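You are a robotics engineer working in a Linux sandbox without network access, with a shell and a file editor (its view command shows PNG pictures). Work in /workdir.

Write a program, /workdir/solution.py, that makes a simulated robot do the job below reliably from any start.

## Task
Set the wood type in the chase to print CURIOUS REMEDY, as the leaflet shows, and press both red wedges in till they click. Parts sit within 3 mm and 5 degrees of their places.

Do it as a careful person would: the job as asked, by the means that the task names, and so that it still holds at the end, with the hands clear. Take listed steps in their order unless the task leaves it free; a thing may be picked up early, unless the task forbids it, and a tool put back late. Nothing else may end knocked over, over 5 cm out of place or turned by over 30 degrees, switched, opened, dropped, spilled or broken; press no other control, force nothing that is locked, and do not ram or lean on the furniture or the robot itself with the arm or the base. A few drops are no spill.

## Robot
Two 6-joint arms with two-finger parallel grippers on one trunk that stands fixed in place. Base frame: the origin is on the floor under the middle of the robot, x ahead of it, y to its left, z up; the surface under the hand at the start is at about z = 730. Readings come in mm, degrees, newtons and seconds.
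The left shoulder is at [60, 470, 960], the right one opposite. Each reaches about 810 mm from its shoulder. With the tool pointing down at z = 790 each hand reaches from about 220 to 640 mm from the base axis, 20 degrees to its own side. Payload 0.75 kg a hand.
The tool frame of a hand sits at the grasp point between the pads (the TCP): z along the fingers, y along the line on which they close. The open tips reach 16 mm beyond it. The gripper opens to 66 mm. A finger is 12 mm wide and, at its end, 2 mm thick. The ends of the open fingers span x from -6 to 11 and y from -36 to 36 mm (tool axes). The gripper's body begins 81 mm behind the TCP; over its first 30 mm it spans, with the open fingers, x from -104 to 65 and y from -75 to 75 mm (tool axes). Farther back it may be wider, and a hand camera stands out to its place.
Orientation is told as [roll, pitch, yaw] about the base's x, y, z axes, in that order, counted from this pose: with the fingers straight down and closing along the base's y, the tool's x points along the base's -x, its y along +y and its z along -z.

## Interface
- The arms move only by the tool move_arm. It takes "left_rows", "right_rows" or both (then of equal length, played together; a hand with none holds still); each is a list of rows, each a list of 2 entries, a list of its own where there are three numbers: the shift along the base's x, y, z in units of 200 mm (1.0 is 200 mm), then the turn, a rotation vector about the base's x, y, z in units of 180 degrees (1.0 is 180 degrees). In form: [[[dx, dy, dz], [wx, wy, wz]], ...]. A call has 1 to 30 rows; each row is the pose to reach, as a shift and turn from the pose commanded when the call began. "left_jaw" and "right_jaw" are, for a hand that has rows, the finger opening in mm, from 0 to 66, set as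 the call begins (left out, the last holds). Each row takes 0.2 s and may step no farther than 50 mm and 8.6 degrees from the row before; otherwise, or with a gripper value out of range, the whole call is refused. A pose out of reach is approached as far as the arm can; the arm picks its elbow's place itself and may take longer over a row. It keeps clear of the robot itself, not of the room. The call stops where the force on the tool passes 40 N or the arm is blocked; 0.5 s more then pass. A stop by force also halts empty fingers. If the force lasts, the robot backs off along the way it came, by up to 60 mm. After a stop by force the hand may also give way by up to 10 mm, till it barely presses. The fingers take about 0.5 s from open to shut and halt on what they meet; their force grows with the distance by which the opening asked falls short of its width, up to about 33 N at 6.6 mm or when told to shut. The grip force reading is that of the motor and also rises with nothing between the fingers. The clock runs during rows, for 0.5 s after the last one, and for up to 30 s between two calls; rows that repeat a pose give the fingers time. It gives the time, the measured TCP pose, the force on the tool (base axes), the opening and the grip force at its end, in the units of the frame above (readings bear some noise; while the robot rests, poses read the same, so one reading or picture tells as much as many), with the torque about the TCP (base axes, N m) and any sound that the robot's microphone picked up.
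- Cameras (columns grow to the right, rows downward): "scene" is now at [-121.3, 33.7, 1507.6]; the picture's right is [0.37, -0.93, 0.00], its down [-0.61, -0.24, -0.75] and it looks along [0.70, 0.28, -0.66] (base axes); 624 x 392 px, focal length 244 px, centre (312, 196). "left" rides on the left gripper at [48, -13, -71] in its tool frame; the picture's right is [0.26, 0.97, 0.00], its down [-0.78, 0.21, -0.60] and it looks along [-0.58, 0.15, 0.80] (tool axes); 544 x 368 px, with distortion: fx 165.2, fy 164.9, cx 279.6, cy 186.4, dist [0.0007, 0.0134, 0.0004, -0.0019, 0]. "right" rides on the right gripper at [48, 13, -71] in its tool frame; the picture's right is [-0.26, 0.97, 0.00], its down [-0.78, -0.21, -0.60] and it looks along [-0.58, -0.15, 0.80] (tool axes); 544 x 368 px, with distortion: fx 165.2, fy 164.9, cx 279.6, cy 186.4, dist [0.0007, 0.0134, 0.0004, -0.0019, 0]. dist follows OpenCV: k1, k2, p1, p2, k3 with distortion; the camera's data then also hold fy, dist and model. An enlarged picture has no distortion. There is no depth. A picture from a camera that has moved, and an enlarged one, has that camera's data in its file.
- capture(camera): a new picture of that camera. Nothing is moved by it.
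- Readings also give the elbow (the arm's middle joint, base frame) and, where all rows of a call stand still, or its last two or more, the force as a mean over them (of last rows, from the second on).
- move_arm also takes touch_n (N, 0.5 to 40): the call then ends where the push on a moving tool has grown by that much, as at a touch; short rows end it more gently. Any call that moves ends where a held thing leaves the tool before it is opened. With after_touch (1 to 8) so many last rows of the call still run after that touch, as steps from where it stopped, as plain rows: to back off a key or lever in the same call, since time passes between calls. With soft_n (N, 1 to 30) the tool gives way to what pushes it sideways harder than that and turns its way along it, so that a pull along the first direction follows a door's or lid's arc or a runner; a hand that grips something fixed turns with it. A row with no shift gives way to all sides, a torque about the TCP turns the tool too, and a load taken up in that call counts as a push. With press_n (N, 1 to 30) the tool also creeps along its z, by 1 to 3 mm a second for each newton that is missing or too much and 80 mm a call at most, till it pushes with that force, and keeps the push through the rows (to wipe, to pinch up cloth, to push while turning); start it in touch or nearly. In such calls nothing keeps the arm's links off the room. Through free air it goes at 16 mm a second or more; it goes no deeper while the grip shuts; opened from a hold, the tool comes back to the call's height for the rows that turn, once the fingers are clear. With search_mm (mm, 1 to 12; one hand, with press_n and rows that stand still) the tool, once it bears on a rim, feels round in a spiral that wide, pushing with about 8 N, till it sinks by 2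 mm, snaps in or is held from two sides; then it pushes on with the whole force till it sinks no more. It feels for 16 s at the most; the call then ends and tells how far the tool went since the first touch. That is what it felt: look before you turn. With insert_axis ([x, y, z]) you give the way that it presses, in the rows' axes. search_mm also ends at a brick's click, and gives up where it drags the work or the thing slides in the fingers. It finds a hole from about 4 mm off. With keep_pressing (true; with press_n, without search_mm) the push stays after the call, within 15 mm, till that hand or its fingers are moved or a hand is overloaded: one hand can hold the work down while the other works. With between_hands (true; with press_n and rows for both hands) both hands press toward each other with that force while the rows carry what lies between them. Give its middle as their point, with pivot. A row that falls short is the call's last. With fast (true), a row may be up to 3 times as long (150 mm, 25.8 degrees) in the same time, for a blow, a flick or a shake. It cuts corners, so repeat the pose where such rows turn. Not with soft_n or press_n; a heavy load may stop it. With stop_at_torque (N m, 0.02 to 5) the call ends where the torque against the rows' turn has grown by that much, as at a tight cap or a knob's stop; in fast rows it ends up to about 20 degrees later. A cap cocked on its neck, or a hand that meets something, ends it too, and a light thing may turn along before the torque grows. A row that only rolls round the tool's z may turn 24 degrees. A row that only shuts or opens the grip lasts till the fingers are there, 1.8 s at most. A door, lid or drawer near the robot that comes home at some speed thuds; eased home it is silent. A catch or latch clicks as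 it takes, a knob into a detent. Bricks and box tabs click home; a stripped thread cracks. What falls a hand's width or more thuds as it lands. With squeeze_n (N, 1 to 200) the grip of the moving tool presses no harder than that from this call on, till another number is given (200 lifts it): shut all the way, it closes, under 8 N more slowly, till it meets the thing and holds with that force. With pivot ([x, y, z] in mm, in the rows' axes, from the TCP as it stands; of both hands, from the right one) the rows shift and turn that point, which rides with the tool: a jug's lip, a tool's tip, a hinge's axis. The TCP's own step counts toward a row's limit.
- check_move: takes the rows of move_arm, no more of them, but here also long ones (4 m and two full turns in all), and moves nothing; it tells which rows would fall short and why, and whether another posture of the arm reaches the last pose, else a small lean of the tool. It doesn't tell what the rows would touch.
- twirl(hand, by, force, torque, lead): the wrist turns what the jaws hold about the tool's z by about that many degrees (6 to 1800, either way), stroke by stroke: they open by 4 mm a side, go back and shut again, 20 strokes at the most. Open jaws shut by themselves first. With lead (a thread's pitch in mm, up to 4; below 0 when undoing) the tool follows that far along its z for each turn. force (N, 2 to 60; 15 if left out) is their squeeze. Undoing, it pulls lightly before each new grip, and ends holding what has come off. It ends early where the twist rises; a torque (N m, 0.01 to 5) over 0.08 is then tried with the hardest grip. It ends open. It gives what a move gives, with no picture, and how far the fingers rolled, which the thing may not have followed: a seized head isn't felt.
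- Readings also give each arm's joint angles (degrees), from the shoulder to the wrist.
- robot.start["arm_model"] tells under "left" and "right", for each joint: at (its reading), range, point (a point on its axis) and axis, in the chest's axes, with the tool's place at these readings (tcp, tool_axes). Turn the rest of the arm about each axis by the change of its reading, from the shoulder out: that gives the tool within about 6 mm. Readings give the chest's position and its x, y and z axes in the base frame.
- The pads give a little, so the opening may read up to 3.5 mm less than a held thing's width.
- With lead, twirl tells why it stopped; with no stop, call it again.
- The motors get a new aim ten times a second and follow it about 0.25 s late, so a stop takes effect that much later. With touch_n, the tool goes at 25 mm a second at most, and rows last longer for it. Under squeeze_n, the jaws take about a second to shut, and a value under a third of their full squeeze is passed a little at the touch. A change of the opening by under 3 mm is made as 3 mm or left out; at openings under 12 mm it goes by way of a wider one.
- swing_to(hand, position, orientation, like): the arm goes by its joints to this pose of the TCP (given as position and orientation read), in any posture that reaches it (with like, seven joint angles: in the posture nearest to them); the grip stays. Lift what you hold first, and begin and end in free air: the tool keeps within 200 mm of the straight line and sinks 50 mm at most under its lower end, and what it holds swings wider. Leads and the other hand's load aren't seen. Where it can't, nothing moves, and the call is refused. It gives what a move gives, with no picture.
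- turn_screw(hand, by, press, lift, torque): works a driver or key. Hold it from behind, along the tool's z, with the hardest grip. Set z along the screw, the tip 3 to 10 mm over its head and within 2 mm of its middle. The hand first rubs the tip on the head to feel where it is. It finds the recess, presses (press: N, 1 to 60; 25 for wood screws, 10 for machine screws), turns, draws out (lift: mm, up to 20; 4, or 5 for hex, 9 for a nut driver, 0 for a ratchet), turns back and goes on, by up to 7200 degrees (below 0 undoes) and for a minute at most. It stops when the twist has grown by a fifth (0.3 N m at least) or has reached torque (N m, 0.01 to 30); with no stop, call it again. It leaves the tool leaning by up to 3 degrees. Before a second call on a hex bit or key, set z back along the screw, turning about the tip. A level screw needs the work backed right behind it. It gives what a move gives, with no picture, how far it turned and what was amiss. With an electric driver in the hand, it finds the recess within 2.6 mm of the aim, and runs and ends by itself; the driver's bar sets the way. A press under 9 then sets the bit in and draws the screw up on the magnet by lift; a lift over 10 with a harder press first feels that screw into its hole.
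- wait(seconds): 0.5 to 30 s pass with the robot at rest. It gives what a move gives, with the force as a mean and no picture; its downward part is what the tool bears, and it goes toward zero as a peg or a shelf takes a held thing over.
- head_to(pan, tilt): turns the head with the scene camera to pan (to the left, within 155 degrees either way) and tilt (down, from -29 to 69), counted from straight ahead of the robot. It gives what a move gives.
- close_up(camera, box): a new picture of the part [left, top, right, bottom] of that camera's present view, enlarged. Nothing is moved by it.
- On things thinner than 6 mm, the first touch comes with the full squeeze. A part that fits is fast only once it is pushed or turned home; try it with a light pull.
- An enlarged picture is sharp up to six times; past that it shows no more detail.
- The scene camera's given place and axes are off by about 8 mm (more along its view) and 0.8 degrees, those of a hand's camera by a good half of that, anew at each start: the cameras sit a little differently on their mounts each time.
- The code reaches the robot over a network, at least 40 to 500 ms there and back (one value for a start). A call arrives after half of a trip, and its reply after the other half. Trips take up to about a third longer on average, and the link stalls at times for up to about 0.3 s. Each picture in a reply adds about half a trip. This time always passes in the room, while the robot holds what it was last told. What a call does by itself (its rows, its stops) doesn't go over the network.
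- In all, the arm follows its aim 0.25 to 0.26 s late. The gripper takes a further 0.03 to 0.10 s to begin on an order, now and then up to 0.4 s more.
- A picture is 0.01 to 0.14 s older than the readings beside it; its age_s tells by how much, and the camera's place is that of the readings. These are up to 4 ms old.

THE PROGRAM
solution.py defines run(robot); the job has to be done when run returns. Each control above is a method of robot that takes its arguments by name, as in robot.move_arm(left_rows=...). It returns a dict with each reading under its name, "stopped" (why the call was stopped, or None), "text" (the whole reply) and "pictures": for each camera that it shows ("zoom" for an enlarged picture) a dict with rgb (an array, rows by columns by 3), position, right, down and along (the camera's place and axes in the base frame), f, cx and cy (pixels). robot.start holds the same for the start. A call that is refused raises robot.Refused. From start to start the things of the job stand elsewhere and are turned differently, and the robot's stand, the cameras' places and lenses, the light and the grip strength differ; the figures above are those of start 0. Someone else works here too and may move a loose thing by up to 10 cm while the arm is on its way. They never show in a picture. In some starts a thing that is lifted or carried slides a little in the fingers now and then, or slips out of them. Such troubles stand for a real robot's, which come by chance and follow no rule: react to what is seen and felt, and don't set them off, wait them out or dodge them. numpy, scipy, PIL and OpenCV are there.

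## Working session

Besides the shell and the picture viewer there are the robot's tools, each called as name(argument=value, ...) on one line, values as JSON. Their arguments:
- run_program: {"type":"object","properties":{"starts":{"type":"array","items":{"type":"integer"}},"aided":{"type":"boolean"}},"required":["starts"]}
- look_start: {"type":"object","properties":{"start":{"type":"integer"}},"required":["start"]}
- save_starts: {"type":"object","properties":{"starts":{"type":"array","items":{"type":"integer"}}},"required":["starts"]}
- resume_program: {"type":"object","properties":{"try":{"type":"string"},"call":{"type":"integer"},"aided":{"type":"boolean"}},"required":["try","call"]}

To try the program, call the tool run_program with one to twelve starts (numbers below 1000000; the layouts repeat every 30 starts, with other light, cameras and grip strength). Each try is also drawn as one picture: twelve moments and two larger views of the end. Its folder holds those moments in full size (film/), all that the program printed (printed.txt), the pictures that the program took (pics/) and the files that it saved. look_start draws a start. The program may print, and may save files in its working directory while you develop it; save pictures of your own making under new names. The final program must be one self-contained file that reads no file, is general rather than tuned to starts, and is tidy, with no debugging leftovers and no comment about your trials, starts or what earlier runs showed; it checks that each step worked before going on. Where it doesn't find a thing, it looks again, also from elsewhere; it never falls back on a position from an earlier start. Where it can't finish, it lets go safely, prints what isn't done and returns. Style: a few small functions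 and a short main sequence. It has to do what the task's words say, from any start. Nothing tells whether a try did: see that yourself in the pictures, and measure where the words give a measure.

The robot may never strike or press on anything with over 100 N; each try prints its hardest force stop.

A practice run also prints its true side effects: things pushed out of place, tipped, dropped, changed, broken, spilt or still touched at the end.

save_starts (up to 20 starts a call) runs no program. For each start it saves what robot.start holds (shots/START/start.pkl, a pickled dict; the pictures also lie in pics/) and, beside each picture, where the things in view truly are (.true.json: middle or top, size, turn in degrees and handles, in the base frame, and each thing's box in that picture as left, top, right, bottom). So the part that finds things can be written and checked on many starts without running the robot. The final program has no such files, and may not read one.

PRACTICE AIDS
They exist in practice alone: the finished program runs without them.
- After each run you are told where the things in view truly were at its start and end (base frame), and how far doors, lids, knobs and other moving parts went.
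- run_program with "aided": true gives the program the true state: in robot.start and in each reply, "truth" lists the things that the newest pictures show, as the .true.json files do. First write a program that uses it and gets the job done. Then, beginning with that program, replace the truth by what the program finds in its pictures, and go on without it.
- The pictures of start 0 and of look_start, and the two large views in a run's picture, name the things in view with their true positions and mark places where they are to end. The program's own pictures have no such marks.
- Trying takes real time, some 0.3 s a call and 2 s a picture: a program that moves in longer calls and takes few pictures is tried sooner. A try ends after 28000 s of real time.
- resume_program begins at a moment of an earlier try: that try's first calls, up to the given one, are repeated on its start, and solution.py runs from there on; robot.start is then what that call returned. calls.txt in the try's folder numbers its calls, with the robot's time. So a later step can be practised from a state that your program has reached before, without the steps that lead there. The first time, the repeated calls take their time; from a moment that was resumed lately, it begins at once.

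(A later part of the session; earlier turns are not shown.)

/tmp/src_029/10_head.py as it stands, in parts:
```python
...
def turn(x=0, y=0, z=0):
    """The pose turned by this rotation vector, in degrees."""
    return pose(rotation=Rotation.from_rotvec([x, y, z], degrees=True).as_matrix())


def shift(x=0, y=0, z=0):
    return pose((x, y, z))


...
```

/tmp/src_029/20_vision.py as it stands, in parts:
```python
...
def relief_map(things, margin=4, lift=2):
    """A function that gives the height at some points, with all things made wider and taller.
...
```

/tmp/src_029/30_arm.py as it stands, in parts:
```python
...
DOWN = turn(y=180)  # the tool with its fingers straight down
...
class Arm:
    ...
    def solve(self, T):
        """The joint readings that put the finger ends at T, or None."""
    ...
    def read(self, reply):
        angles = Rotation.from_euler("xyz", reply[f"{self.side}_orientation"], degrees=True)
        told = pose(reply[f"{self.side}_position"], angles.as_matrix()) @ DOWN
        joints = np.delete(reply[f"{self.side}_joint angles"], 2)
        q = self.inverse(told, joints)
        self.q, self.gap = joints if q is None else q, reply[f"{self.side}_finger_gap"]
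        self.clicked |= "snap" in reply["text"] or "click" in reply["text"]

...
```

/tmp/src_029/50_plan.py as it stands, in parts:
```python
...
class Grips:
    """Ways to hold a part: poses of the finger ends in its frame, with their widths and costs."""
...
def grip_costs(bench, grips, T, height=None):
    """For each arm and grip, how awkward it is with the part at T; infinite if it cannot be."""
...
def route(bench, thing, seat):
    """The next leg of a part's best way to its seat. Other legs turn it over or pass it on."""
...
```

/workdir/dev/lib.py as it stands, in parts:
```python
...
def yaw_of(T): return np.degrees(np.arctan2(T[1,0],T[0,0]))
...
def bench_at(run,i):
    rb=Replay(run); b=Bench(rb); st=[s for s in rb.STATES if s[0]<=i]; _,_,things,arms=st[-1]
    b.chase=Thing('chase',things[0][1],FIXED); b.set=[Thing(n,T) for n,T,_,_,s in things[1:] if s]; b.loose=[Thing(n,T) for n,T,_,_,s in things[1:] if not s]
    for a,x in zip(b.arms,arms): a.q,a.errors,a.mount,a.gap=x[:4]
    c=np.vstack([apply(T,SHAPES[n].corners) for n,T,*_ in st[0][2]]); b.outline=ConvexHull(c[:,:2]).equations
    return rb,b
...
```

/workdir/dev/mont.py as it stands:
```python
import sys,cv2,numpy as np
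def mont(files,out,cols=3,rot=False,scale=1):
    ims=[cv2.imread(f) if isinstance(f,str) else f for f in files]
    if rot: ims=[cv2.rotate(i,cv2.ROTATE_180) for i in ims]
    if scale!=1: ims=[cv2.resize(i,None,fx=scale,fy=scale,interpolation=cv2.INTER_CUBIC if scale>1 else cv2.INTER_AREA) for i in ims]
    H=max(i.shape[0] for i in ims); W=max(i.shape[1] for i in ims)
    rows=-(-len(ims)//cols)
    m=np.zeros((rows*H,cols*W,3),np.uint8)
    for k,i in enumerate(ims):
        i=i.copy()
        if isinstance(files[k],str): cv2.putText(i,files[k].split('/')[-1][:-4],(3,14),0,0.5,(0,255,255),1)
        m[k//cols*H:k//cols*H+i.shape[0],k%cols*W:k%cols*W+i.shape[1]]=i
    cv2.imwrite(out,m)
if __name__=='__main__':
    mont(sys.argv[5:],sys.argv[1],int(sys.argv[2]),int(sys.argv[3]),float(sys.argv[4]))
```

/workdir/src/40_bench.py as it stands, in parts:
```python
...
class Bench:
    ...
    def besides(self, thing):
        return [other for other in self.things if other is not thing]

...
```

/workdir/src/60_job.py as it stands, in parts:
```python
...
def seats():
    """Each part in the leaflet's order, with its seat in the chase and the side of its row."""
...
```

run_program(starts=[56,57,58,59,60,61,62,63,64,65,66,67])

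```text
start 56: the program ran to its end; ended at 853 s after 327 calls; force stops 0; side effects: none; picture: runs/029_start56/film.png
truly, at the start (base frame, mm): spacing bar middle [625.0, 195.0, 747.0], turned -89.0 degrees; star type block middle [606.0, 365.0, 753.0], turned 85.0 degrees; letter c block middle [528.0, 15.0, 753.0], turned -88.0 degrees; letter u block middle [450.0, 15.0, 753.0], turned -92.0 degrees; letter r block middle [528.0, -51.0, 753.0], turned -83.0 degrees; letter i block middle [606.0, 431.0, 753.0], turned -94.0 degrees; letter o block middle [528.0, 497.0, 753.0], turned -97.0 degrees; letter u block middle [450.0, 365.0, 753.0], turned -92.0 degrees; letter s block middle [450.0, -51.0, 753.0], turned 97.0 degrees; letter r block middle [528.0, 431.0, 753.0], turned -84.0 degrees; letter e block middle [450.0, 431.0, 753.0], turned 85.0 degrees; letter m block middle [606.0, 15.0, 753.0], turned -91.0 degrees; letter e block middle [528.0, -117.0, 753.0], turned -83.0 degrees; letter d block middle [450.0, 497.0, 753.0], turned 96.0 degrees; letter y block middle [450.0, -117.0, 753.0], turned -88.0 degrees; cog type block middle [528.0, 365.0, 753.0], turned -88.0 degrees
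truly, at the end (base frame, mm): spacing bar middle [496.0, 189.0, 753.0], turned -90.0 degrees; star type block middle [524.0, 96.0, 759.0], turned 90.0 degrees; letter c block middle [524.0, 119.0, 759.0], turned -90.0 degrees; letter u block middle [524.0, 145.0, 759.0], turned -90.0 degrees; letter r block middle [467.0, 99.0, 759.0], turned -90.0 degrees; letter i block middle [524.0, 191.0, 759.0], turned -90.0 degrees; letter o block middle [524.0, 211.0, 759.0], turned -90.0 degrees; letter u block middle [524.0, 237.0, 759.0], turned -90.0 degrees; letter s block middle [524.0, 263.0, 759.0], turned -90.0 degrees; letter r block middle [524.0, 171.0, 759.0], turned -90.0 degrees; letter e block middle [467.0, 124.0, 759.0], turned -90.0 degrees; letter m block middle [467.0, 152.0, 759.0], turned -90.0 degrees; letter e block middle [467.0, 180.0, 759.0], turned -90.0 degrees; letter d block middle [467.0, 205.0, 759.0], turned -90.0 degrees; letter y block middle [467.0, 231.0, 759.0], turned -90.0 degrees; cog type block middle [467.0, 260.0, 759.0], turned -90.0 degrees
Both rows are set and both wedges have clicked.

start 57: the program ran to its end; ended at 770 s after 313 calls; force stops 0; side effects: none; picture: runs/029_start57/film.png
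truly, at the start (base frame, mm): spacing bar middle [625.0, 195.0, 747.0], turned -89.0 degrees; star type block middle [606.0, 365.0, 753.0], turned 85.0 degrees; letter c block middle [528.0, 15.0, 753.0], turned -88.0 degrees; letter u block middle [450.0, 15.0, 753.0], turned -92.0 degrees; letter r block middle [528.0, -51.0, 753.0], turned -83.0 degrees; letter i block middle [606.0, 431.0, 753.0], turned -94.0 degrees; letter o block middle [528.0, 497.0, 753.0], turned -97.0 degrees; letter u block middle [450.0, 365.0, 753.0], turned -92.0 degrees; letter s block middle [450.0, -51.0, 753.0], turned 97.0 degrees; letter r block middle [528.0, 431.0, 753.0], turned -84.0 degrees; letter e block middle [450.0, 431.0, 753.0], turned 85.0 degrees; letter m block middle [606.0, 15.0, 753.0], turned -91.0 degrees; letter e block middle [528.0, -117.0, 753.0], turned -83.0 degrees; letter d block middle [450.0, 497.0, 753.0], turned 96.0 degrees; letter y block middle [450.0, -117.0, 753.0], turned -88.0 degrees; cog type block middle [528.0, 365.0, 753.0], turned -88.0 degrees
truly, at the end (base frame, mm): spacing bar middle [496.0, 189.0, 753.0], turned -90.0 degrees; star type block middle [524.0, 96.0, 759.0], turned 90.0 degrees; letter c block middle [524.0, 119.0, 759.0], turned -90.0 degrees; letter u block middle [524.0, 145.0, 759.0], turned -90.0 degrees; letter r block middle [467.0, 99.0, 759.0], turned -90.0 degrees; letter i block middle [524.0, 191.0, 759.0], turned -90.0 degrees; letter o block middle [524.0, 211.0, 759.0], turned -90.0 degrees; letter u block middle [524.0, 237.0, 759.0], turned -90.0 degrees; letter s block middle [524.0, 263.0, 759.0], turned -90.0 degrees; letter r block middle [524.0, 171.0, 759.0], turned -90.0 degrees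; letter e block middle [467.0, 124.0, 759.0], turned -90.0 degrees; letter m block middle [467.0, 152.0, 759.0], turned -90.0 degrees; letter e block middle [467.0, 180.0, 759.0], turned -90.0 degrees; letter d block middle [467.0, 205.0, 759.0], turned -90.0 degrees; letter y block middle [467.0, 231.0, 759.0], turned -90.0 degrees; cog type block middle [467.0, 260.0, 759.0], turned -90.0 degrees
Both rows are set and both wedges have clicked.

start 58: the program ran to its end; ended at 823 s after 306 calls; force stops 0; side effects: none; picture: runs/029_start58/film.png
truly, at the start (base frame, mm): spacing bar middle [625.0, 195.0, 747.0], turned -89.0 degrees; star type block middle [606.0, 365.0, 753.0], turned 85.0 degrees; letter c block middle [528.0, 15.0, 753.0], turned -88.0 degrees; letter u block middle [450.0, 15.0, 753.0], turned -92.0 degrees; letter r block middle [528.0, -51.0, 753.0], turned -83.0 degrees; letter i block middle [606.0, 431.0, 753.0], turned -94.0 degrees; letter o block middle [528.0, 497.0, 753.0], turned -97.0 degrees; letter u block middle [450.0, 365.0, 753.0], turned -92.0 degrees; letter s block middle [450.0, -51.0, 753.0], turned 97.0 degrees; letter r block middle [528.0, 431.0, 753.0], turned -84.0 degrees; letter e block middle [450.0, 431.0, 753.0], turned 85.0 degrees; letter m block middle [606.0, 15.0, 753.0], turned -91.0 degrees; letter e block middle [528.0, -117.0, 753.0], turned -83.0 degrees; letter d block middle [450.0, 497.0, 753.0], turned 96.0 degrees; letter y block middle [450.0, -117.0, 753.0], turned -88.0 degrees; cog type block middle [528.0, 365.0, 753.0], turned -88.0 degrees
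truly, at the end (base frame, mm): spacing bar middle [496.0, 189.0, 753.0], turned -90.0 degrees; star type block middle [524.0, 96.0, 759.0], turned 90.0 degrees; letter c block middle [524.0, 119.0, 759.0], turned -90.0 degrees; letter u block middle [524.0, 145.0, 759.0], turned -90.0 degrees; letter r block middle [467.0, 99.0, 759.0], turned -90.0 degrees; letter i block middle [524.0, 191.0, 759.0], turned -90.0 degrees; letter o block middle [524.0, 211.0, 759.0], turned -90.0 degrees; letter u block middle [524.0, 237.0, 759.0], turned -89.0 degrees; letter s block middle [524.0, 263.0, 759.0], turned -89.0 degrees; letter r block middle [524.0, 171.0, 759.0], turned -90.0 degrees; letter e block middle [467.0, 124.0, 759.0], turned -90.0 degrees; letter m block middle [467.0, 152.0, 759.0], turned -90.0 degrees; letter e block middle [467.0, 180.0, 759.0], turned -90.0 degrees; letter d block middle [467.0, 205.0, 759.0], turned -90.0 degrees; letter y block middle [467.0, 231.0, 759.0], turned -90.0 degrees; cog type block middle [467.0, 260.0, 759.0], turned -90.0 degrees
Both rows are set and both wedges have clicked.

start 59: the program ran to its end; ended at 870 s after 330 calls; force stops 0; side effects: none; picture: runs/029_start59/film.png
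truly, at the start (base frame, mm): spacing bar middle [625.0, 195.0, 747.0], turned -89.0 degrees; star type block middle [606.0, 365.0, 753.0], turned 85.0 degrees; letter c block middle [528.0, 15.0, 753.0], turned -88.0 degrees; letter u block middle [450.0, 15.0, 753.0], turned -92.0 degrees; letter r block middle [528.0, -51.0, 753.0], turned -83.0 degrees; letter i block middle [606.0, 431.0, 753.0], turned -94.0 degrees; letter o block middle [528.0, 497.0, 753.0], turned -97.0 degrees; letter u block middle [450.0, 365.0, 753.0], turned -92.0 degrees; letter s block middle [450.0, -51.0, 753.0], turned 97.0 degrees; letter r block middle [528.0, 431.0, 753.0], turned -84.0 degrees; letter e block middle [450.0, 431.0, 753.0], turned 85.0 degrees; letter m block middle [606.0, 15.0, 753.0], turned -91.0 degrees; letter e block middle [528.0, -117.0, 753.0], turned -83.0 degrees; letter d block middle [450.0, 497.0, 753.0], turned 96.0 degrees; letter y block middle [450.0, -117.0, 753.0], turned -88.0 degrees; cog type block middle [528.0, 365.0, 753.0], turned -88.0 degrees
truly, at the end (base frame, mm): spacing bar middle [496.0, 189.0, 753.0], turned -90.0 degrees; star type block middle [524.0, 95.0, 759.0], turned 90.0 degrees; letter c block middle [524.0, 118.0, 759.0], turned -90.0 degrees; letter u block middle [524.0, 144.0, 759.0], turned -90.0 degrees; letter r block middle [468.0, 98.0, 759.0], turned -90.0 degrees; letter i block middle [524.0, 191.0, 759.0], turned -90.0 degrees; letter o block middle [524.0, 211.0, 759.0], turned -90.0 degrees; letter u block middle [524.0, 237.0, 759.0], turned -90.0 degrees; letter s block middle [524.0, 263.0, 759.0], turned -90.0 degrees; letter r block middle [524.0, 171.0, 759.0], turned -90.0 degrees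; letter e block middle [467.0, 124.0, 759.0], turned -90.0 degrees; letter m block middle [467.0, 152.0, 759.0], turned -90.0 degrees; letter e block middle [467.0, 180.0, 759.0], turned -90.0 degrees; letter d block middle [467.0, 205.0, 759.0], turned -90.0 degrees; letter y block middle [467.0, 231.0, 759.0], turned -90.0 degrees; cog type block middle [467.0, 260.0, 759.0], turned -90.0 degrees
Both rows are set and both wedges have clicked.

start 60: the program ran to its end; ended at 169 s after 76 calls; force stops 0; side effects: none; picture: runs/029_start60/film.png
truly, at the start (base frame, mm): spacing bar middle [625.0, 195.0, 747.0], turned -89.0 degrees; star type block middle [606.0, 365.0, 753.0], turned 85.0 degrees; letter c block middle [528.0, 15.0, 753.0], turned -88.0 degrees; letter u block middle [450.0, 15.0, 753.0], turned -92.0 degrees; letter r block middle [528.0, -51.0, 753.0], turned -83.0 degrees; letter i block middle [606.0, 431.0, 753.0], turned -94.0 degrees; letter o block middle [528.0, 497.0, 753.0], turned -97.0 degrees; letter u block middle [450.0, 365.0, 753.0], turned -92.0 degrees; letter s block middle [450.0, -51.0, 753.0], turned 97.0 degrees; letter r block middle [528.0, 431.0, 753.0], turned -84.0 degrees; letter e block middle [450.0, 431.0, 753.0], turned 85.0 degrees; letter m block middle [606.0, 15.0, 753.0], turned -91.0 degrees; letter e block middle [528.0, -117.0, 753.0], turned -83.0 degrees; letter d block middle [450.0, 497.0, 753.0], turned 96.0 degrees; letter y block middle [450.0, -117.0, 753.0], turned -88.0 degrees; cog type block middle [528.0, 365.0, 753.0], turned -88.0 degrees
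truly, at the end (base frame, mm): spacing bar middle [495.0, 189.0, 753.0], turned -90.0 degrees; star type block middle [524.0, 96.0, 759.0], turned 90.0 degrees; letter c block middle [528.0, 15.0, 753.0], turned -88.0 degrees; letter u block middle [450.0, 15.0, 753.0], turned -92.0 degrees; letter r block middle [528.0, -51.0, 753.0], turned -83.0 degrees; letter i block middle [606.0, 431.0, 753.0], turned -94.0 degrees; letter o block middle [528.0, 497.0, 753.0], turned -97.0 degrees; letter u block middle [450.0, 365.0, 753.0], turned -92.0 degrees; letter s block middle [450.0, -51.0, 753.0], turned 97.0 degrees; letter r block middle [528.0, 431.0, 753.0], turned -84.0 degrees; letter e block middle [450.0, 431.0, 753.0], turned 85.0 degrees; letter m block middle [606.0, 15.0, 753.0], turned -91.0 degrees; letter e block middle [528.0, -117.0, 753.0], turned -83.0 degrees; letter d block middle [450.0, 497.0, 753.0], turned 96.0 degrees; letter y block middle [450.0, -117.0, 753.0], turned -88.0 degrees; cog type block middle [528.0, 365.0, 753.0], turned -88.0 degrees
Not finished: the C cannot be gripped where it lies. Not set: cog, wedge, C, U, U, M, D, E, R, wedge, O, I, R, S, Y, E.

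start 61: the program ran to its end; ended at 884 s after 306 calls; force stops 0; side effects: none; picture: runs/029_start61/film.png
truly, at the start (base frame, mm): spacing bar middle [625.0, 195.0, 747.0], turned -89.0 degrees; star type block middle [606.0, 365.0, 753.0], turned 85.0 degrees; letter c block middle [528.0, 15.0, 753.0], turned -88.0 degrees; letter u block middle [450.0, 15.0, 753.0], turned -92.0 degrees; letter r block middle [528.0, -51.0, 753.0], turned -83.0 degrees; letter i block middle [606.0, 431.0, 753.0], turned -94.0 degrees; letter o block middle [528.0, 497.0, 753.0], turned -97.0 degrees; letter u block middle [450.0, 365.0, 753.0], turned -92.0 degrees; letter s block middle [450.0, -51.0, 753.0], turned 97.0 degrees; letter r block middle [528.0, 431.0, 753.0], turned -84.0 degrees; letter e block middle [450.0, 431.0, 753.0], turned 85.0 degrees; letter m block middle [606.0, 15.0, 753.0], turned -91.0 degrees; letter e block middle [528.0, -117.0, 753.0], turned -83.0 degrees; letter d block middle [450.0, 497.0, 753.0], turned 96.0 degrees; letter y block middle [450.0, -117.0, 753.0], turned -88.0 degrees; cog type block middle [528.0, 365.0, 753.0], turned -88.0 degrees
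truly, at the end (base frame, mm): spacing bar middle [496.0, 189.0, 753.0], turned -90.0 degrees; star type block middle [524.0, 96.0, 759.0], turned 90.0 degrees; letter c block middle [524.0, 119.0, 759.0], turned -90.0 degrees; letter u block middle [524.0, 145.0, 759.0], turned -90.0 degrees; letter r block middle [467.0, 99.0, 759.0], turned -90.0 degrees; letter i block middle [524.0, 191.0, 759.0], turned -90.0 degrees; letter o block middle [524.0, 211.0, 759.0], turned -90.0 degrees; letter u block middle [524.0, 237.0, 759.0], turned -90.0 degrees; letter s block middle [524.0, 263.0, 759.0], turned -90.0 degrees; letter r block middle [524.0, 171.0, 759.0], turned -90.0 degrees; letter e block middle [467.0, 124.0, 759.0], turned -90.0 degrees; letter m block middle [467.0, 152.0, 759.0], turned -90.0 degrees; letter e block middle [467.0, 180.0, 759.0], turned -90.0 degrees; letter d block middle [467.0, 205.0, 759.0], turned -90.0 degrees; letter y block middle [467.0, 231.0, 759.0], turned -90.0 degrees; cog type block middle [468.0, 260.0, 759.0], turned -90.0 degrees
Both rows are set and both wedges have clicked.

start 62: the program ran to its end; ended at 819 s after 327 calls; force stops 0; side effects: none; picture: runs/029_start62/film.png
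truly, at the start (base frame, mm): spacing bar middle [625.0, 195.0, 747.0], turned -89.0 degrees; star type block middle [606.0, 365.0, 753.0], turned 85.0 degrees; letter c block middle [528.0, 15.0, 753.0], turned -88.0 degrees; letter u block middle [450.0, 15.0, 753.0], turned -92.0 degrees; letter r block middle [528.0, -51.0, 753.0], turned -83.0 degrees; letter i block middle [606.0, 431.0, 753.0], turned -94.0 degrees; letter o block middle [528.0, 497.0, 753.0], turned -97.0 degrees; letter u block middle [450.0, 365.0, 753.0], turned -92.0 degrees; letter s block middle [450.0, -51.0, 753.0], turned 97.0 degrees; letter r block middle [528.0, 431.0, 753.0], turned -84.0 degrees; letter e block middle [450.0, 431.0, 753.0], turned 85.0 degrees; letter m block middle [606.0, 15.0, 753.0], turned -91.0 degrees; letter e block middle [528.0, -117.0, 753.0], turned -83.0 degrees; letter d block middle [450.0, 497.0, 753.0], turned 96.0 degrees; letter y block middle [450.0, -117.0, 753.0], turned -88.0 degrees; cog type block middle [528.0, 365.0, 753.0], turned -88.0 degrees
truly, at the end (base frame, mm): spacing bar middle [496.0, 189.0, 753.0], turned -90.0 degrees; star type block middle [524.0, 96.0, 759.0], turned 90.0 degrees; letter c block middle [524.0, 119.0, 759.0], turned -90.0 degrees; letter u block middle [524.0, 145.0, 759.0], turned -90.0 degrees; letter r block middle [467.0, 98.0, 759.0], turned -90.0 degrees; letter i block middle [524.0, 191.0, 759.0], turned -90.0 degrees; letter o block middle [524.0, 211.0, 759.0], turned -90.0 degrees; letter u block middle [524.0, 237.0, 759.0], turned -90.0 degrees; letter s block middle [524.0, 263.0, 759.0], turned -90.0 degrees; letter r block middle [524.0, 171.0, 759.0], turned -90.0 degrees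; letter e block middle [467.0, 123.0, 759.0], turned -90.0 degrees; letter m block middle [467.0, 152.0, 759.0], turned -90.0 degrees; letter e block middle [467.0, 180.0, 759.0], turned -90.0 degrees; letter d block middle [467.0, 205.0, 759.0], turned -90.0 degrees; letter y block middle [467.0, 231.0, 759.0], turned -90.0 degrees; cog type block middle [467.0, 260.0, 759.0], turned -90.0 degrees
Both rows are set and both wedges have clicked.

start 63: the program ran to its end; ended at 767 s after 311 calls; force stops 0; side effects: none; picture: runs/029_start63/film.png
truly, at the start (base frame, mm): spacing bar middle [625.0, 195.0, 747.0], turned -89.0 degrees; star type block middle [606.0, 365.0, 753.0], turned 85.0 degrees; letter c block middle [528.0, 15.0, 753.0], turned -88.0 degrees; letter u block middle [450.0, 15.0, 753.0], turned -92.0 degrees; letter r block middle [528.0, -51.0, 753.0], turned -83.0 degrees; letter i block middle [606.0, 431.0, 753.0], turned -94.0 degrees; letter o block middle [528.0, 497.0, 753.0], turned -97.0 degrees; letter u block middle [450.0, 365.0, 753.0], turned -92.0 degrees; letter s block middle [450.0, -51.0, 753.0], turned 97.0 degrees; letter r block middle [528.0, 431.0, 753.0], turned -84.0 degrees; letter e block middle [450.0, 431.0, 753.0], turned 85.0 degrees; letter m block middle [606.0, 15.0, 753.0], turned -91.0 degrees; letter e block middle [528.0, -117.0, 753.0], turned -83.0 degrees; letter d block middle [450.0, 497.0, 753.0], turned 96.0 degrees; letter y block middle [450.0, -117.0, 753.0], turned -88.0 degrees; cog type block middle [528.0, 365.0, 753.0], turned -88.0 degrees
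truly, at the end (base frame, mm): spacing bar middle [496.0, 189.0, 753.0], turned -90.0 degrees; star type block middle [524.0, 96.0, 759.0], turned 90.0 degrees; letter c block middle [524.0, 119.0, 759.0], turned -90.0 degrees; letter u block middle [524.0, 145.0, 759.0], turned -90.0 degrees; letter r block middle [468.0, 99.0, 759.0], turned -90.0 degrees; letter i block middle [524.0, 191.0, 759.0], turned -90.0 degrees; letter o block middle [524.0, 211.0, 759.0], turned -90.0 degrees; letter u block middle [524.0, 237.0, 759.0], turned -90.0 degrees; letter s block middle [524.0, 263.0, 759.0], turned -90.0 degrees; letter r block middle [524.0, 171.0, 759.0], turned -90.0 degrees; letter e block middle [468.0, 124.0, 759.0], turned -90.0 degrees; letter m block middle [468.0, 152.0, 759.0], turned -90.0 degrees; letter e block middle [468.0, 180.0, 759.0], turned -90.0 degrees; letter d block middle [468.0, 205.0, 759.0], turned -90.0 degrees; letter y block middle [467.0, 231.0, 759.0], turned -90.0 degrees; cog type block middle [467.0, 260.0, 759.0], turned -90.0 degrees
Both rows are set and both wedges have clicked.

start 64: the program ran to its end; ended at 798 s after 319 calls; force stops 0; side effects: none; picture: runs/029_start64/film.png
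truly, at the start (base frame, mm): spacing bar middle [625.0, 195.0, 747.0], turned -89.0 degrees; star type block middle [606.0, 365.0, 753.0], turned 85.0 degrees; letter c block middle [528.0, 15.0, 753.0], turned -88.0 degrees; letter u block middle [450.0, 15.0, 753.0], turned -92.0 degrees; letter r block middle [528.0, -51.0, 753.0], turned -83.0 degrees; letter i block middle [606.0, 431.0, 753.0], turned -94.0 degrees; letter o block middle [528.0, 497.0, 753.0], turned -97.0 degrees; letter u block middle [450.0, 365.0, 753.0], turned -92.0 degrees; letter s block middle [450.0, -51.0, 753.0], turned 97.0 degrees; letter r block middle [528.0, 431.0, 753.0], turned -84.0 degrees; letter e block middle [450.0, 431.0, 753.0], turned 85.0 degrees; letter m block middle [606.0, 15.0, 753.0], turned -91.0 degrees; letter e block middle [528.0, -117.0, 753.0], turned -83.0 degrees; letter d block middle [450.0, 497.0, 753.0], turned 96.0 degrees; letter y block middle [450.0, -117.0, 753.0], turned -88.0 degrees; cog type block middle [528.0, 365.0, 753.0], turned -88.0 degrees
truly, at the end (base frame, mm): spacing bar middle [496.0, 189.0, 753.0], turned -90.0 degrees; star type block middle [524.0, 95.0, 759.0], turned 90.0 degrees; letter c block middle [524.0, 118.0, 759.0], turned -90.0 degrees; letter u block middle [524.0, 144.0, 759.0], turned -90.0 degrees; letter r block middle [468.0, 98.0, 759.0], turned -90.0 degrees; letter i block middle [524.0, 190.0, 759.0], turned -90.0 degrees; letter o block middle [524.0, 210.0, 759.0], turned -90.0 degrees; letter u block middle [524.0, 237.0, 759.0], turned -90.0 degrees; letter s block middle [524.0, 263.0, 759.0], turned -90.0 degrees; letter r block middle [524.0, 170.0, 759.0], turned -90.0 degrees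; letter e block middle [468.0, 123.0, 759.0], turned -90.0 degrees; letter m block middle [468.0, 151.0, 759.0], turned -90.0 degrees; letter e block middle [467.0, 180.0, 759.0], turned -90.0 degrees; letter d block middle [467.0, 205.0, 759.0], turned -90.0 degrees; letter y block middle [467.0, 231.0, 759.0], turned -90.0 degrees; cog type block middle [467.0, 260.0, 759.0], turned -90.0 degrees
Both rows are set and both wedges have clicked.

start 65: the program ran to its end; ended at 826 s after 332 calls; force stops 0; side effects: none; picture: runs/029_start65/film.png
truly, at the start (base frame, mm): spacing bar middle [625.0, 195.0, 747.0], turned -89.0 degrees; star type block middle [606.0, 365.0, 753.0], turned 85.0 degrees; letter c block middle [528.0, 15.0, 753.0], turned -88.0 degrees; letter u block middle [450.0, 15.0, 753.0], turned -92.0 degrees; letter r block middle [528.0, -51.0, 753.0], turned -83.0 degrees; letter i block middle [606.0, 431.0, 753.0], turned -94.0 degrees; letter o block middle [528.0, 497.0, 753.0], turned -97.0 degrees; letter u block middle [450.0, 365.0, 753.0], turned -92.0 degrees; letter s block middle [450.0, -51.0, 753.0], turned 97.0 degrees; letter r block middle [528.0, 431.0, 753.0], turned -84.0 degrees; letter e block middle [450.0, 431.0, 753.0], turned 85.0 degrees; letter m block middle [606.0, 15.0, 753.0], turned -91.0 degrees; letter e block middle [528.0, -117.0, 753.0], turned -83.0 degrees; letter d block middle [450.0, 497.0, 753.0], turned 96.0 degrees; letter y block middle [450.0, -117.0, 753.0], turned -88.0 degrees; cog type block middle [528.0, 365.0, 753.0], turned -88.0 degrees
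truly, at the end (base frame, mm): spacing bar middle [496.0, 189.0, 753.0], turned -90.0 degrees; star type block middle [524.0, 96.0, 759.0], turned 90.0 degrees; letter c block middle [524.0, 119.0, 759.0], turned -90.0 degrees; letter u block middle [524.0, 145.0, 759.0], turned -90.0 degrees; letter r block middle [467.0, 99.0, 759.0], turned -90.0 degrees; letter i block middle [524.0, 191.0, 759.0], turned -90.0 degrees; letter o block middle [524.0, 211.0, 759.0], turned -90.0 degrees; letter u block middle [524.0, 237.0, 759.0], turned -90.0 degrees; letter s block middle [524.0, 263.0, 759.0], turned -90.0 degrees; letter r block middle [524.0, 171.0, 759.0], turned -90.0 degrees; letter e block middle [467.0, 124.0, 759.0], turned -90.0 degrees; letter m block middle [467.0, 152.0, 759.0], turned -90.0 degrees; letter e block middle [467.0, 180.0, 759.0], turned -90.0 degrees; letter d block middle [467.0, 205.0, 759.0], turned -90.0 degrees; letter y block middle [467.0, 231.0, 759.0], turned -90.0 degrees; cog type block middle [467.0, 260.0, 759.0], turned -90.0 degrees
Both rows are set and both wedges have clicked.

start 66: the program ran to its end; ended at 833 s after 319 calls; force stops 0; side effects: none; picture: runs/029_start66/film.png
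truly, at the start (base frame, mm): spacing bar middle [625.0, 195.0, 747.0], turned -89.0 degrees; star type block middle [606.0, 365.0, 753.0], turned 85.0 degrees; letter c block middle [528.0, 15.0, 753.0], turned -88.0 degrees; letter u block middle [450.0, 15.0, 753.0], turned -92.0 degrees; letter r block middle [528.0, -51.0, 753.0], turned -83.0 degrees; letter i block middle [606.0, 431.0, 753.0], turned -94.0 degrees; letter o block middle [528.0, 497.0, 753.0], turned -97.0 degrees; letter u block middle [450.0, 365.0, 753.0], turned -92.0 degrees; letter s block middle [450.0, -51.0, 753.0], turned 97.0 degrees; letter r block middle [528.0, 431.0, 753.0], turned -84.0 degrees; letter e block middle [450.0, 431.0, 753.0], turned 85.0 degrees; letter m block middle [606.0, 15.0, 753.0], turned -91.0 degrees; letter e block middle [528.0, -117.0, 753.0], turned -83.0 degrees; letter d block middle [450.0, 497.0, 753.0], turned 96.0 degrees; letter y block middle [450.0, -117.0, 753.0], turned -88.0 degrees; cog type block middle [528.0, 365.0, 753.0], turned -88.0 degrees
truly, at the end (base frame, mm): spacing bar middle [496.0, 189.0, 753.0], turned -90.0 degrees; star type block middle [524.0, 95.0, 759.0], turned 90.0 degrees; letter c block middle [524.0, 118.0, 759.0], turned -90.0 degrees; letter u block middle [524.0, 144.0, 759.0], turned -90.0 degrees; letter r block middle [467.0, 98.0, 759.0], turned -90.0 degrees; letter i block middle [524.0, 190.0, 759.0], turned -90.0 degrees; letter o block middle [524.0, 211.0, 759.0], turned -90.0 degrees; letter u block middle [524.0, 237.0, 759.0], turned -90.0 degrees; letter s block middle [524.0, 263.0, 759.0], turned -90.0 degrees; letter r block middle [524.0, 170.0, 759.0], turned -90.0 degrees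; letter e block middle [467.0, 123.0, 759.0], turned -90.0 degrees; letter m block middle [467.0, 151.0, 759.0], turned -90.0 degrees; letter e block middle [467.0, 179.0, 759.0], turned -90.0 degrees; letter d block middle [467.0, 204.0, 759.0], turned -90.0 degrees; letter y block middle [468.0, 230.0, 759.0], turned -90.0 degrees; cog type block middle [468.0, 259.0, 759.0], turned -90.0 degrees
Both rows are set and both wedges have clicked.

start 67: the program ran to its end; ended at 899 s after 352 calls; force stops 0; side effects: none; picture: runs/029_start67/film.png
truly, at the start (base frame, mm): spacing bar middle [625.0, 195.0, 747.0], turned -89.0 degrees; star type block middle [606.0, 365.0, 753.0], turned 85.0 degrees; letter c block middle [528.0, 15.0, 753.0], turned -88.0 degrees; letter u block middle [450.0, 15.0, 753.0], turned -92.0 degrees; letter r block middle [528.0, -51.0, 753.0], turned -83.0 degrees; letter i block middle [606.0, 431.0, 753.0], turned -94.0 degrees; letter o block middle [528.0, 497.0, 753.0], turned -97.0 degrees; letter u block middle [450.0, 365.0, 753.0], turned -92.0 degrees; letter s block middle [450.0, -51.0, 753.0], turned 97.0 degrees; letter r block middle [528.0, 431.0, 753.0], turned -84.0 degrees; letter e block middle [450.0, 431.0, 753.0], turned 85.0 degrees; letter m block middle [606.0, 15.0, 753.0], turned -91.0 degrees; letter e block middle [528.0, -117.0, 753.0], turned -83.0 degrees; letter d block middle [450.0, 497.0, 753.0], turned 96.0 degrees; letter y block middle [450.0, -117.0, 753.0], turned -88.0 degrees; cog type block middle [528.0, 365.0, 753.0], turned -88.0 degrees
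truly, at the end (base frame, mm): spacing bar middle [496.0, 189.0, 753.0], turned -90.0 degrees; star type block middle [524.0, 96.0, 759.0], turned 90.0 degrees; letter c block middle [524.0, 119.0, 759.0], turned -90.0 degrees; letter u block middle [524.0, 145.0, 759.0], turned -90.0 degrees; letter r block middle [467.0, 99.0, 759.0], turned -90.0 degrees; letter i block middle [524.0, 191.0, 759.0], turned -90.0 degrees; letter o block middle [524.0, 211.0, 759.0], turned -90.0 degrees; letter u block middle [524.0, 237.0, 759.0], turned -90.0 degrees; letter s block middle [524.0, 263.0, 759.0], turned -90.0 degrees; letter r block middle [524.0, 171.0, 759.0], turned -90.0 degrees; letter e block middle [467.0, 124.0, 759.0], turned -90.0 degrees; letter m block middle [467.0, 152.0, 759.0], turned -90.0 degrees; letter e block middle [467.0, 180.0, 759.0], turned -90.0 degrees; letter d block middle [467.0, 205.0, 759.0], turned -90.0 degrees; letter y block middle [467.0, 231.0, 759.0], turned -90.0 degrees; cog type block middle [467.0, 260.0, 759.0], turned -89.0 degrees
Both rows are set and both wedges have clicked.
```

```bash
cd /workdir; grep -v "gone?" runs/029_start60/notes.txt | cut -c1-200; grep "MISHAP\|examined" runs/029_start{5[6-9],6[1-7]}/notes.txt | cut -c1-170; grep -h "LEG C " runs/029_*/notes.txt runs/025_*/notes.txt | cut -c1-120
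```

```text
  17 missing []
  21 calibrated [ 6.9  5.8  1.  -0.3 -0.  -0.  -0.   0.3 -0.2 -0.4  0.3 -0.1 -0.1 -0.   0.   0.1  0.1 -0. ]
  24 calibrated [-6.1  2.2 -9.1 -0.9 -0.5  0.8 -1.4 -0.7 -0.5  1.8 -1.5  1.3  0.1  0.   0.1  0.2 -0.3 -0.2]
  24 LEG bar left 3.39 [628.  203.  741.1] -> [498.1 197.  747. ] [ 0.  -0.4 -0.9]
  27 find bar 175 0.93
  27 LEG bar left 5.25 [627.7 203.  741.1] -> [498.1 197.  747. ] [ 0.  -0.5 -0.9]
  29 find bar 146 1.00
  30 down [ 2.8  0.9  3.  -0.1 -1.1  0.1]
  32 lifted 18.60 [ 0.   1.5 -1.4  0.3  0.   0. ]
  34 grip [-0.   1.8  0.5 -0.   0.4  1.2] 0.85
  36 near [  3.4  -2.3  18.5   1.4 -18.9  -0.4]
  37 home [-1.7  3.5 -0.3  0.4 -0.1 -1.1]
  44 LEG star left 1.30 [608.4 373.2 741.1] -> [527.1 103.4 747. ] [-0.  -0.3 -1. ]
  46 find star 88 0.98
  47 down [ 0.6 -1.4  0.9  0.3 -0.   0.5]
  48 lifted 35.00 [ 0.   1.3  0.9 -0.3 -0.   0. ]
  50 grip [-0.   0.3 -0.3 -0.7  0.  -0.1] 0.74
  51 near [ 4.6  6.3 28.8  0.2 -4.9  0.1]
  52 home [-0.4 -0.2  0.1 -0.2  0.3  0.4]
  54 left [ 0.2 -0.   1.2 -0.3 -0.2 -0. ] 0.80 True
  54 MISHAP the C cannot be gripped where it lies
  61 missing []
  61 MISHAP the C cannot be gripped where it lies
  66 missing []
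  66 MISHAP the C cannot be gripped where it lies
  71 missing []
  71 MISHAP the C cannot be gripped where it lies
  76 missing []
  76 MISHAP the C cannot be gripped where it lies
  76 END the C cannot be gripped where it lies
cpu 101
runs/029_start56/notes.txt:  28 MISHAP the left arm was stopped: stopped in row 10 (left hand): the held thing left the tool; the commanded pose is now the measured one
runs/029_start65/notes.txt: 302 MISHAP the right hand's picture does not fit
runs/029_start67/notes.txt:  78 MISHAP the C does not go down into the chase
  65 LEG C left 1.94 [530.4  10.9 740. ] -> [526.1 115.5 745.9] [ 0.  -0.5 -0.9]
  54 LEG C left 2.60 [519.    6.4 741.5] -> [515.4 111.  747.4] [ 0.  -0.5 -0.9]
  49 LEG C left 1.94 [525.9  14.8 741.7] -> [520.8 119.4 747.6] [ 0.  -0.5 -0.9]
  69 LEG C left 3.34 [512.1  24.7 740.6] -> [505.  129.1 746.5] [ 0.  -0.5 -0.9]
  51 LEG C left 2.08 [531.3  27.3 742.9] -> [525.9 131.8 748.8] [ 0.  -0.5 -0.9]
  70 LEG C left 2.59 [515.   13.7 740.5] -> [510.6 118.2 746.4] [ 0.  -0.5 -0.9]
  54 LEG C left 3.14 [519.5  25.9 741.1] -> [514.4 130.4 747. ] [ 0.  -0.5 -0.9]
  58 LEG C left 3.07 [522.9  20.6 739.6] -> [517.6 125.1 745.5] [ 0.  -0.5 -0.9]
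  69 LEG C left 2.09 [534.   14.4 739.6] -> [529.1 119.  745.5] [ 0.  -0.5 -0.9]
  49 LEG C left 4.56 [527.9  15.5 738.1] -> [522.3 120.1 744. ] [ 0.  -0.5 -0.9]
  52 LEG C left 2.30 [527.3  -5.  739.7] -> [524.2  99.6 745.6] [ 0.  -0.5 -0.9]
  88 LEG C left 4.07 [600.7 100.3 739.7] -> [524.2  99.6 745.6] [ 0.  -0.5 -0.9]
  49 LEG C left 3.90 [518.7  42.8 741.1] -> [512.1 147.2 747. ] [ 0.  -0.5 -0.9]
  49 LEG C left 2.59 [524.2  42.8 740.9] -> [518.1 147.1 746.8] [ 0.  -0.5 -0.9]
  60 LEG C left 2.32 [531.1  50.1 739.2] -> [524.4 154.4 745.1] [ 0.  -0.5 -0.9]
  47 LEG C left 2.94 [537.1  47.9 739.8] -> [529.3 152.2 745.7] [ 0.  -0.5 -0.9]
  46 LEG C left 2.07 [513.8  45.7 740.3] -> [506.3 149.9 746.2] [ 0.  -0.5 -0.9]
  63 LEG C left 2.94 [529.8  43.9 739.8] -> [522.3 148.1 745.7] [ 0.  -0.5 -0.9]
  48 LEG C left 2.06 [546.7  40.9 738.3] -> [541.3 145.3 744.2] [ 0.  -0.5 -0.9]
  48 LEG C left 2.95 [512.1  38.  739.9] -> [505.6 142.4 745.8] [ 0.  -0.5 -0.9]
  83 LEG C left 4.28 [515.5  42.5 740.6] -> [509.4 146.9 746.5] [ 0.  -0.5 -0.9]
  46 LEG C left 2.97 [528.9  34.8 738.7] -> [522.6 139.1 744.6] [ 0.  -0.5 -0.9]
  47 LEG C left 2.53 [521.3  48.  742.7] -> [515.2 152.7 748.6] [ 0.  -0.5 -0.9]
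```

```bash
cd /workdir && cat > /tmp/t5.py <<'E'
exec(open('/workdir/dev/lib.py').read())
rb,b=bench_at('runs/029_start60',54)
for a in b.arms: print(a.errors)
C=[t for t in b.loose if t.name=='C'][0]; print(C.T[:3,3],yaw_of(C.T))
seat=b.chase.T@[s for n,s,_ in seats() if n=='C'][0]; print(seat[:3,3])
g=Grips('C',{0}); h=relief_map(b.besides(C))
for nm,c in (('start',grip_costs(b,g,C.T,h)),('start free',grip_costs(b,g,C.T)),('seat',np.where(g.for_setting,grip_costs(b,g,seat),np.inf))):
    print(nm,np.isfinite(c).sum(1),(c+g.costs).min(1))
print(route(b,C,seat))
a=b.arms[0]
for lean in (20,25,30,35,40):
  for yaw in (90,-90):
    T=seat@shift(0,0,15)@turn(z=yaw)@turn(y=-lean)@DOWN
    print(lean,yaw,a.solve(T))
E
python3 /tmp/t5.py
```

```text
[-11.85   8.27  -0.88  -0.58  -0.46   0.54  -1.02   0.91  -1.12   3.    -2.37   1.27  -1.13  -0.69   0.14  -0.45  -0.17  -0.15]
[ 6.88  5.78  0.95 -0.32 -0.04 -0.02 -0.03  0.32 -0.17 -0.43  0.26 -0.11 -0.09 -0.    0.01  0.06  0.12 -0.02]
[532.18  21.84 741.08] 2.3326252855388634
[526.97 126.38 746.98]
start [85 64] [2.36 3.62]
start free [88 64] [2.36 3.62]
seat [12  0] [0.15  inf]
None
20 90 None
20 -90 [ 31.77  54.54  58.87  16.97  60.92 -69.84]
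25 90 None
25 -90 [ 30.19  53.23  62.92  23.56  57.36 -75.85]
30 90 None
30 -90 [ 28.63  52.43  66.34  30.77  54.73 -82.59]
35 90 None
35 -90 [ 27.1   52.08  69.2   38.42  53.1  -89.87]
40 90 None
40 -90 [ 25.61  52.16  71.53  46.27  52.49 -97.41]
```

```bash
cd /workdir && cat >> /tmp/t5.py <<'E'
print(a.limits)
c=grip_costs(b,g,C.T,h)+g.costs
for ai in (0,1):
  for k in np.argsort(c[ai])[:10]:
    T=C.T@g.poses[k]; print(ai,'%.2f'%c[ai,k],g.for_setting[k],T[:3,2],T[:3,0],b.arms[ai].solve(T),b.arms[ai].solve(shift(z=45)@T))
E
python3 /tmp/t5.py | tail -23
```

```text
40 -90 [ 25.61  52.16  71.53  46.27  52.49 -97.41]
[[-174.5 -103.5    2.5 -174.5 -104.5 -174.5]
 [ 174.5   69.5  177.5  174.5  125.5  174.5]]
0 2.36 False [ 0.1  -0.5  -0.86] [ 0.01  0.87 -0.5 ] [ 38.53  64.64  43.33  22.24  54.57 -65.31] [ 38.53  60.36  43.05  20.88  58.72 -62.97]
0 2.46 False [ 0.09 -0.57 -0.82] [ 0.02  0.82 -0.57] [ 37.23  62.81  49.17  30.44  49.78 -73.22] [ 37.24  58.2   49.41  28.42  53.45 -70.12]
0 2.70 False [ 0.17 -0.42 -0.89] [ 0.04  0.91 -0.42] [ 40.93  63.24  45.14  12.94  51.91 -59.69] [ 40.93  59.07  44.59  11.95  56.45 -58.09]
0 2.97 False [ 0.09 -0.64 -0.76] [ 0.02  0.77 -0.64] [ 35.97  61.86  53.56  39.67  46.59 -82.22] [ 35.98  56.95  54.28  36.98  49.73 -78.35]
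0 3.00 False [ 0.17 -0.49 -0.85] [ 0.05  0.87 -0.49] [ 39.57  61.17  51.14  20.94  46.29 -67.38] [ 39.58  56.69  51.07  19.22  50.47 -64.89]
0 3.00 False [ 0.17 -0.42 -0.89] [-0.04 -0.91  0.42] [ 40.55  61.54  49.38  13.74  48.97 118.9 ] [ 40.56  57.21  49.08  12.6   53.43 120.63]
0 3.30 False [ 0.03 -0.64 -0.77] [-0.03  0.77 -0.64] [ 35.09  64.92  46.8   38.68  53.62 -77.18] [ 35.1   60.09  47.54  36.65  56.72 -73.82]
0 3.39 False [ 0.1  -0.42 -0.9 ] [-0.    0.91 -0.42] [ 39.83  67.82  35.09  15.21  61.27 -58.62] [ 39.83  64.01  34.04  14.39  65.91 -56.91]
0 3.44 False [ 0.02 -0.57 -0.82] [-0.03  0.82 -0.57] [ 36.29  66.6   40.96  30.59  57.79 -69.33] [ 36.3   62.12  41.14  29.09  61.4  -66.55]
0 3.49 False [ 0.18 -0.34 -0.93] [ 0.02  0.94 -0.34] [ 42.27  66.68  36.81   6.42  59.25 -53.69] [ 42.27  62.92  35.62   5.95  64.13 -52.76]
1 3.62 False [ 0.13  0.51 -0.85] [ 0.12 -0.86 -0.49] [ 41.13  63.94  45.11  24.71  46.32 -66.89] [ 41.12  59.48  45.14  23.16  50.39 -64.54]
1 3.76 False [ 0.12  0.58 -0.81] [ 0.13 -0.81 -0.56] [ 39.77  62.57  50.03  33.87  42.21 -75.75] [ 39.76  57.82  50.51  31.54  45.83 -72.5 ]
1 4.05 False [ 0.05  0.58 -0.82] [ 0.08 -0.82 -0.57] [ 38.85  65.96  42.32  33.56  50.23 -71.7 ] [ 38.83  61.35  42.71  31.82  53.81 -68.86]
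1 4.05 False [ 0.04  0.64 -0.76] [ 0.09 -0.76 -0.64] [ 37.58  64.76  47.17  42.36  46.83 -80.18] [ 37.57  59.85  48.07  40.05  49.89 -76.69]
1 4.26 False [ 0.11  0.65 -0.75] [ 0.14 -0.76 -0.63] [ 38.43  61.98  53.69  44.1   39.76 -85.76] [ 38.42  56.95  54.62  41.    42.81 -81.62]
1 4.33 False [ 0.14  0.43 -0.89] [ 0.11 -0.9  -0.42] [ 42.5   66.37  38.38  16.91  52.16 -59.48] [ 42.48  62.25  37.86  16.    56.62 -57.93]
1 4.34 False [ 0.49  0.17 -0.85] [-0.87  0.05 -0.49] [ 51.1   63.1   46.59 -22.45  44.66  64.24] [ 51.09  58.64  46.57 -20.87  48.8   61.92]
1 4.39 False [ 0.57  0.09 -0.82] [-0.82  0.02 -0.57] [ 53.42  64.77  44.59 -31.97  47.91  69.92] [ 53.41  60.15  44.93 -30.09  51.55  67.  ]
1 4.53 False [ 0.64  0.09 -0.76] [-0.77  0.02 -0.64] [ 54.66  63.56  49.48 -41.18  44.3   78.87] [ 54.65  58.64  50.31 -38.63  47.41  75.19]
1 4.59 False [ 0.57  0.17 -0.81] [-0.82  0.07 -0.56] [ 52.43  61.65  51.66 -31.86  40.19  73.4 ] [ 52.42  56.91  52.09 -29.4   43.89  70.08]
```

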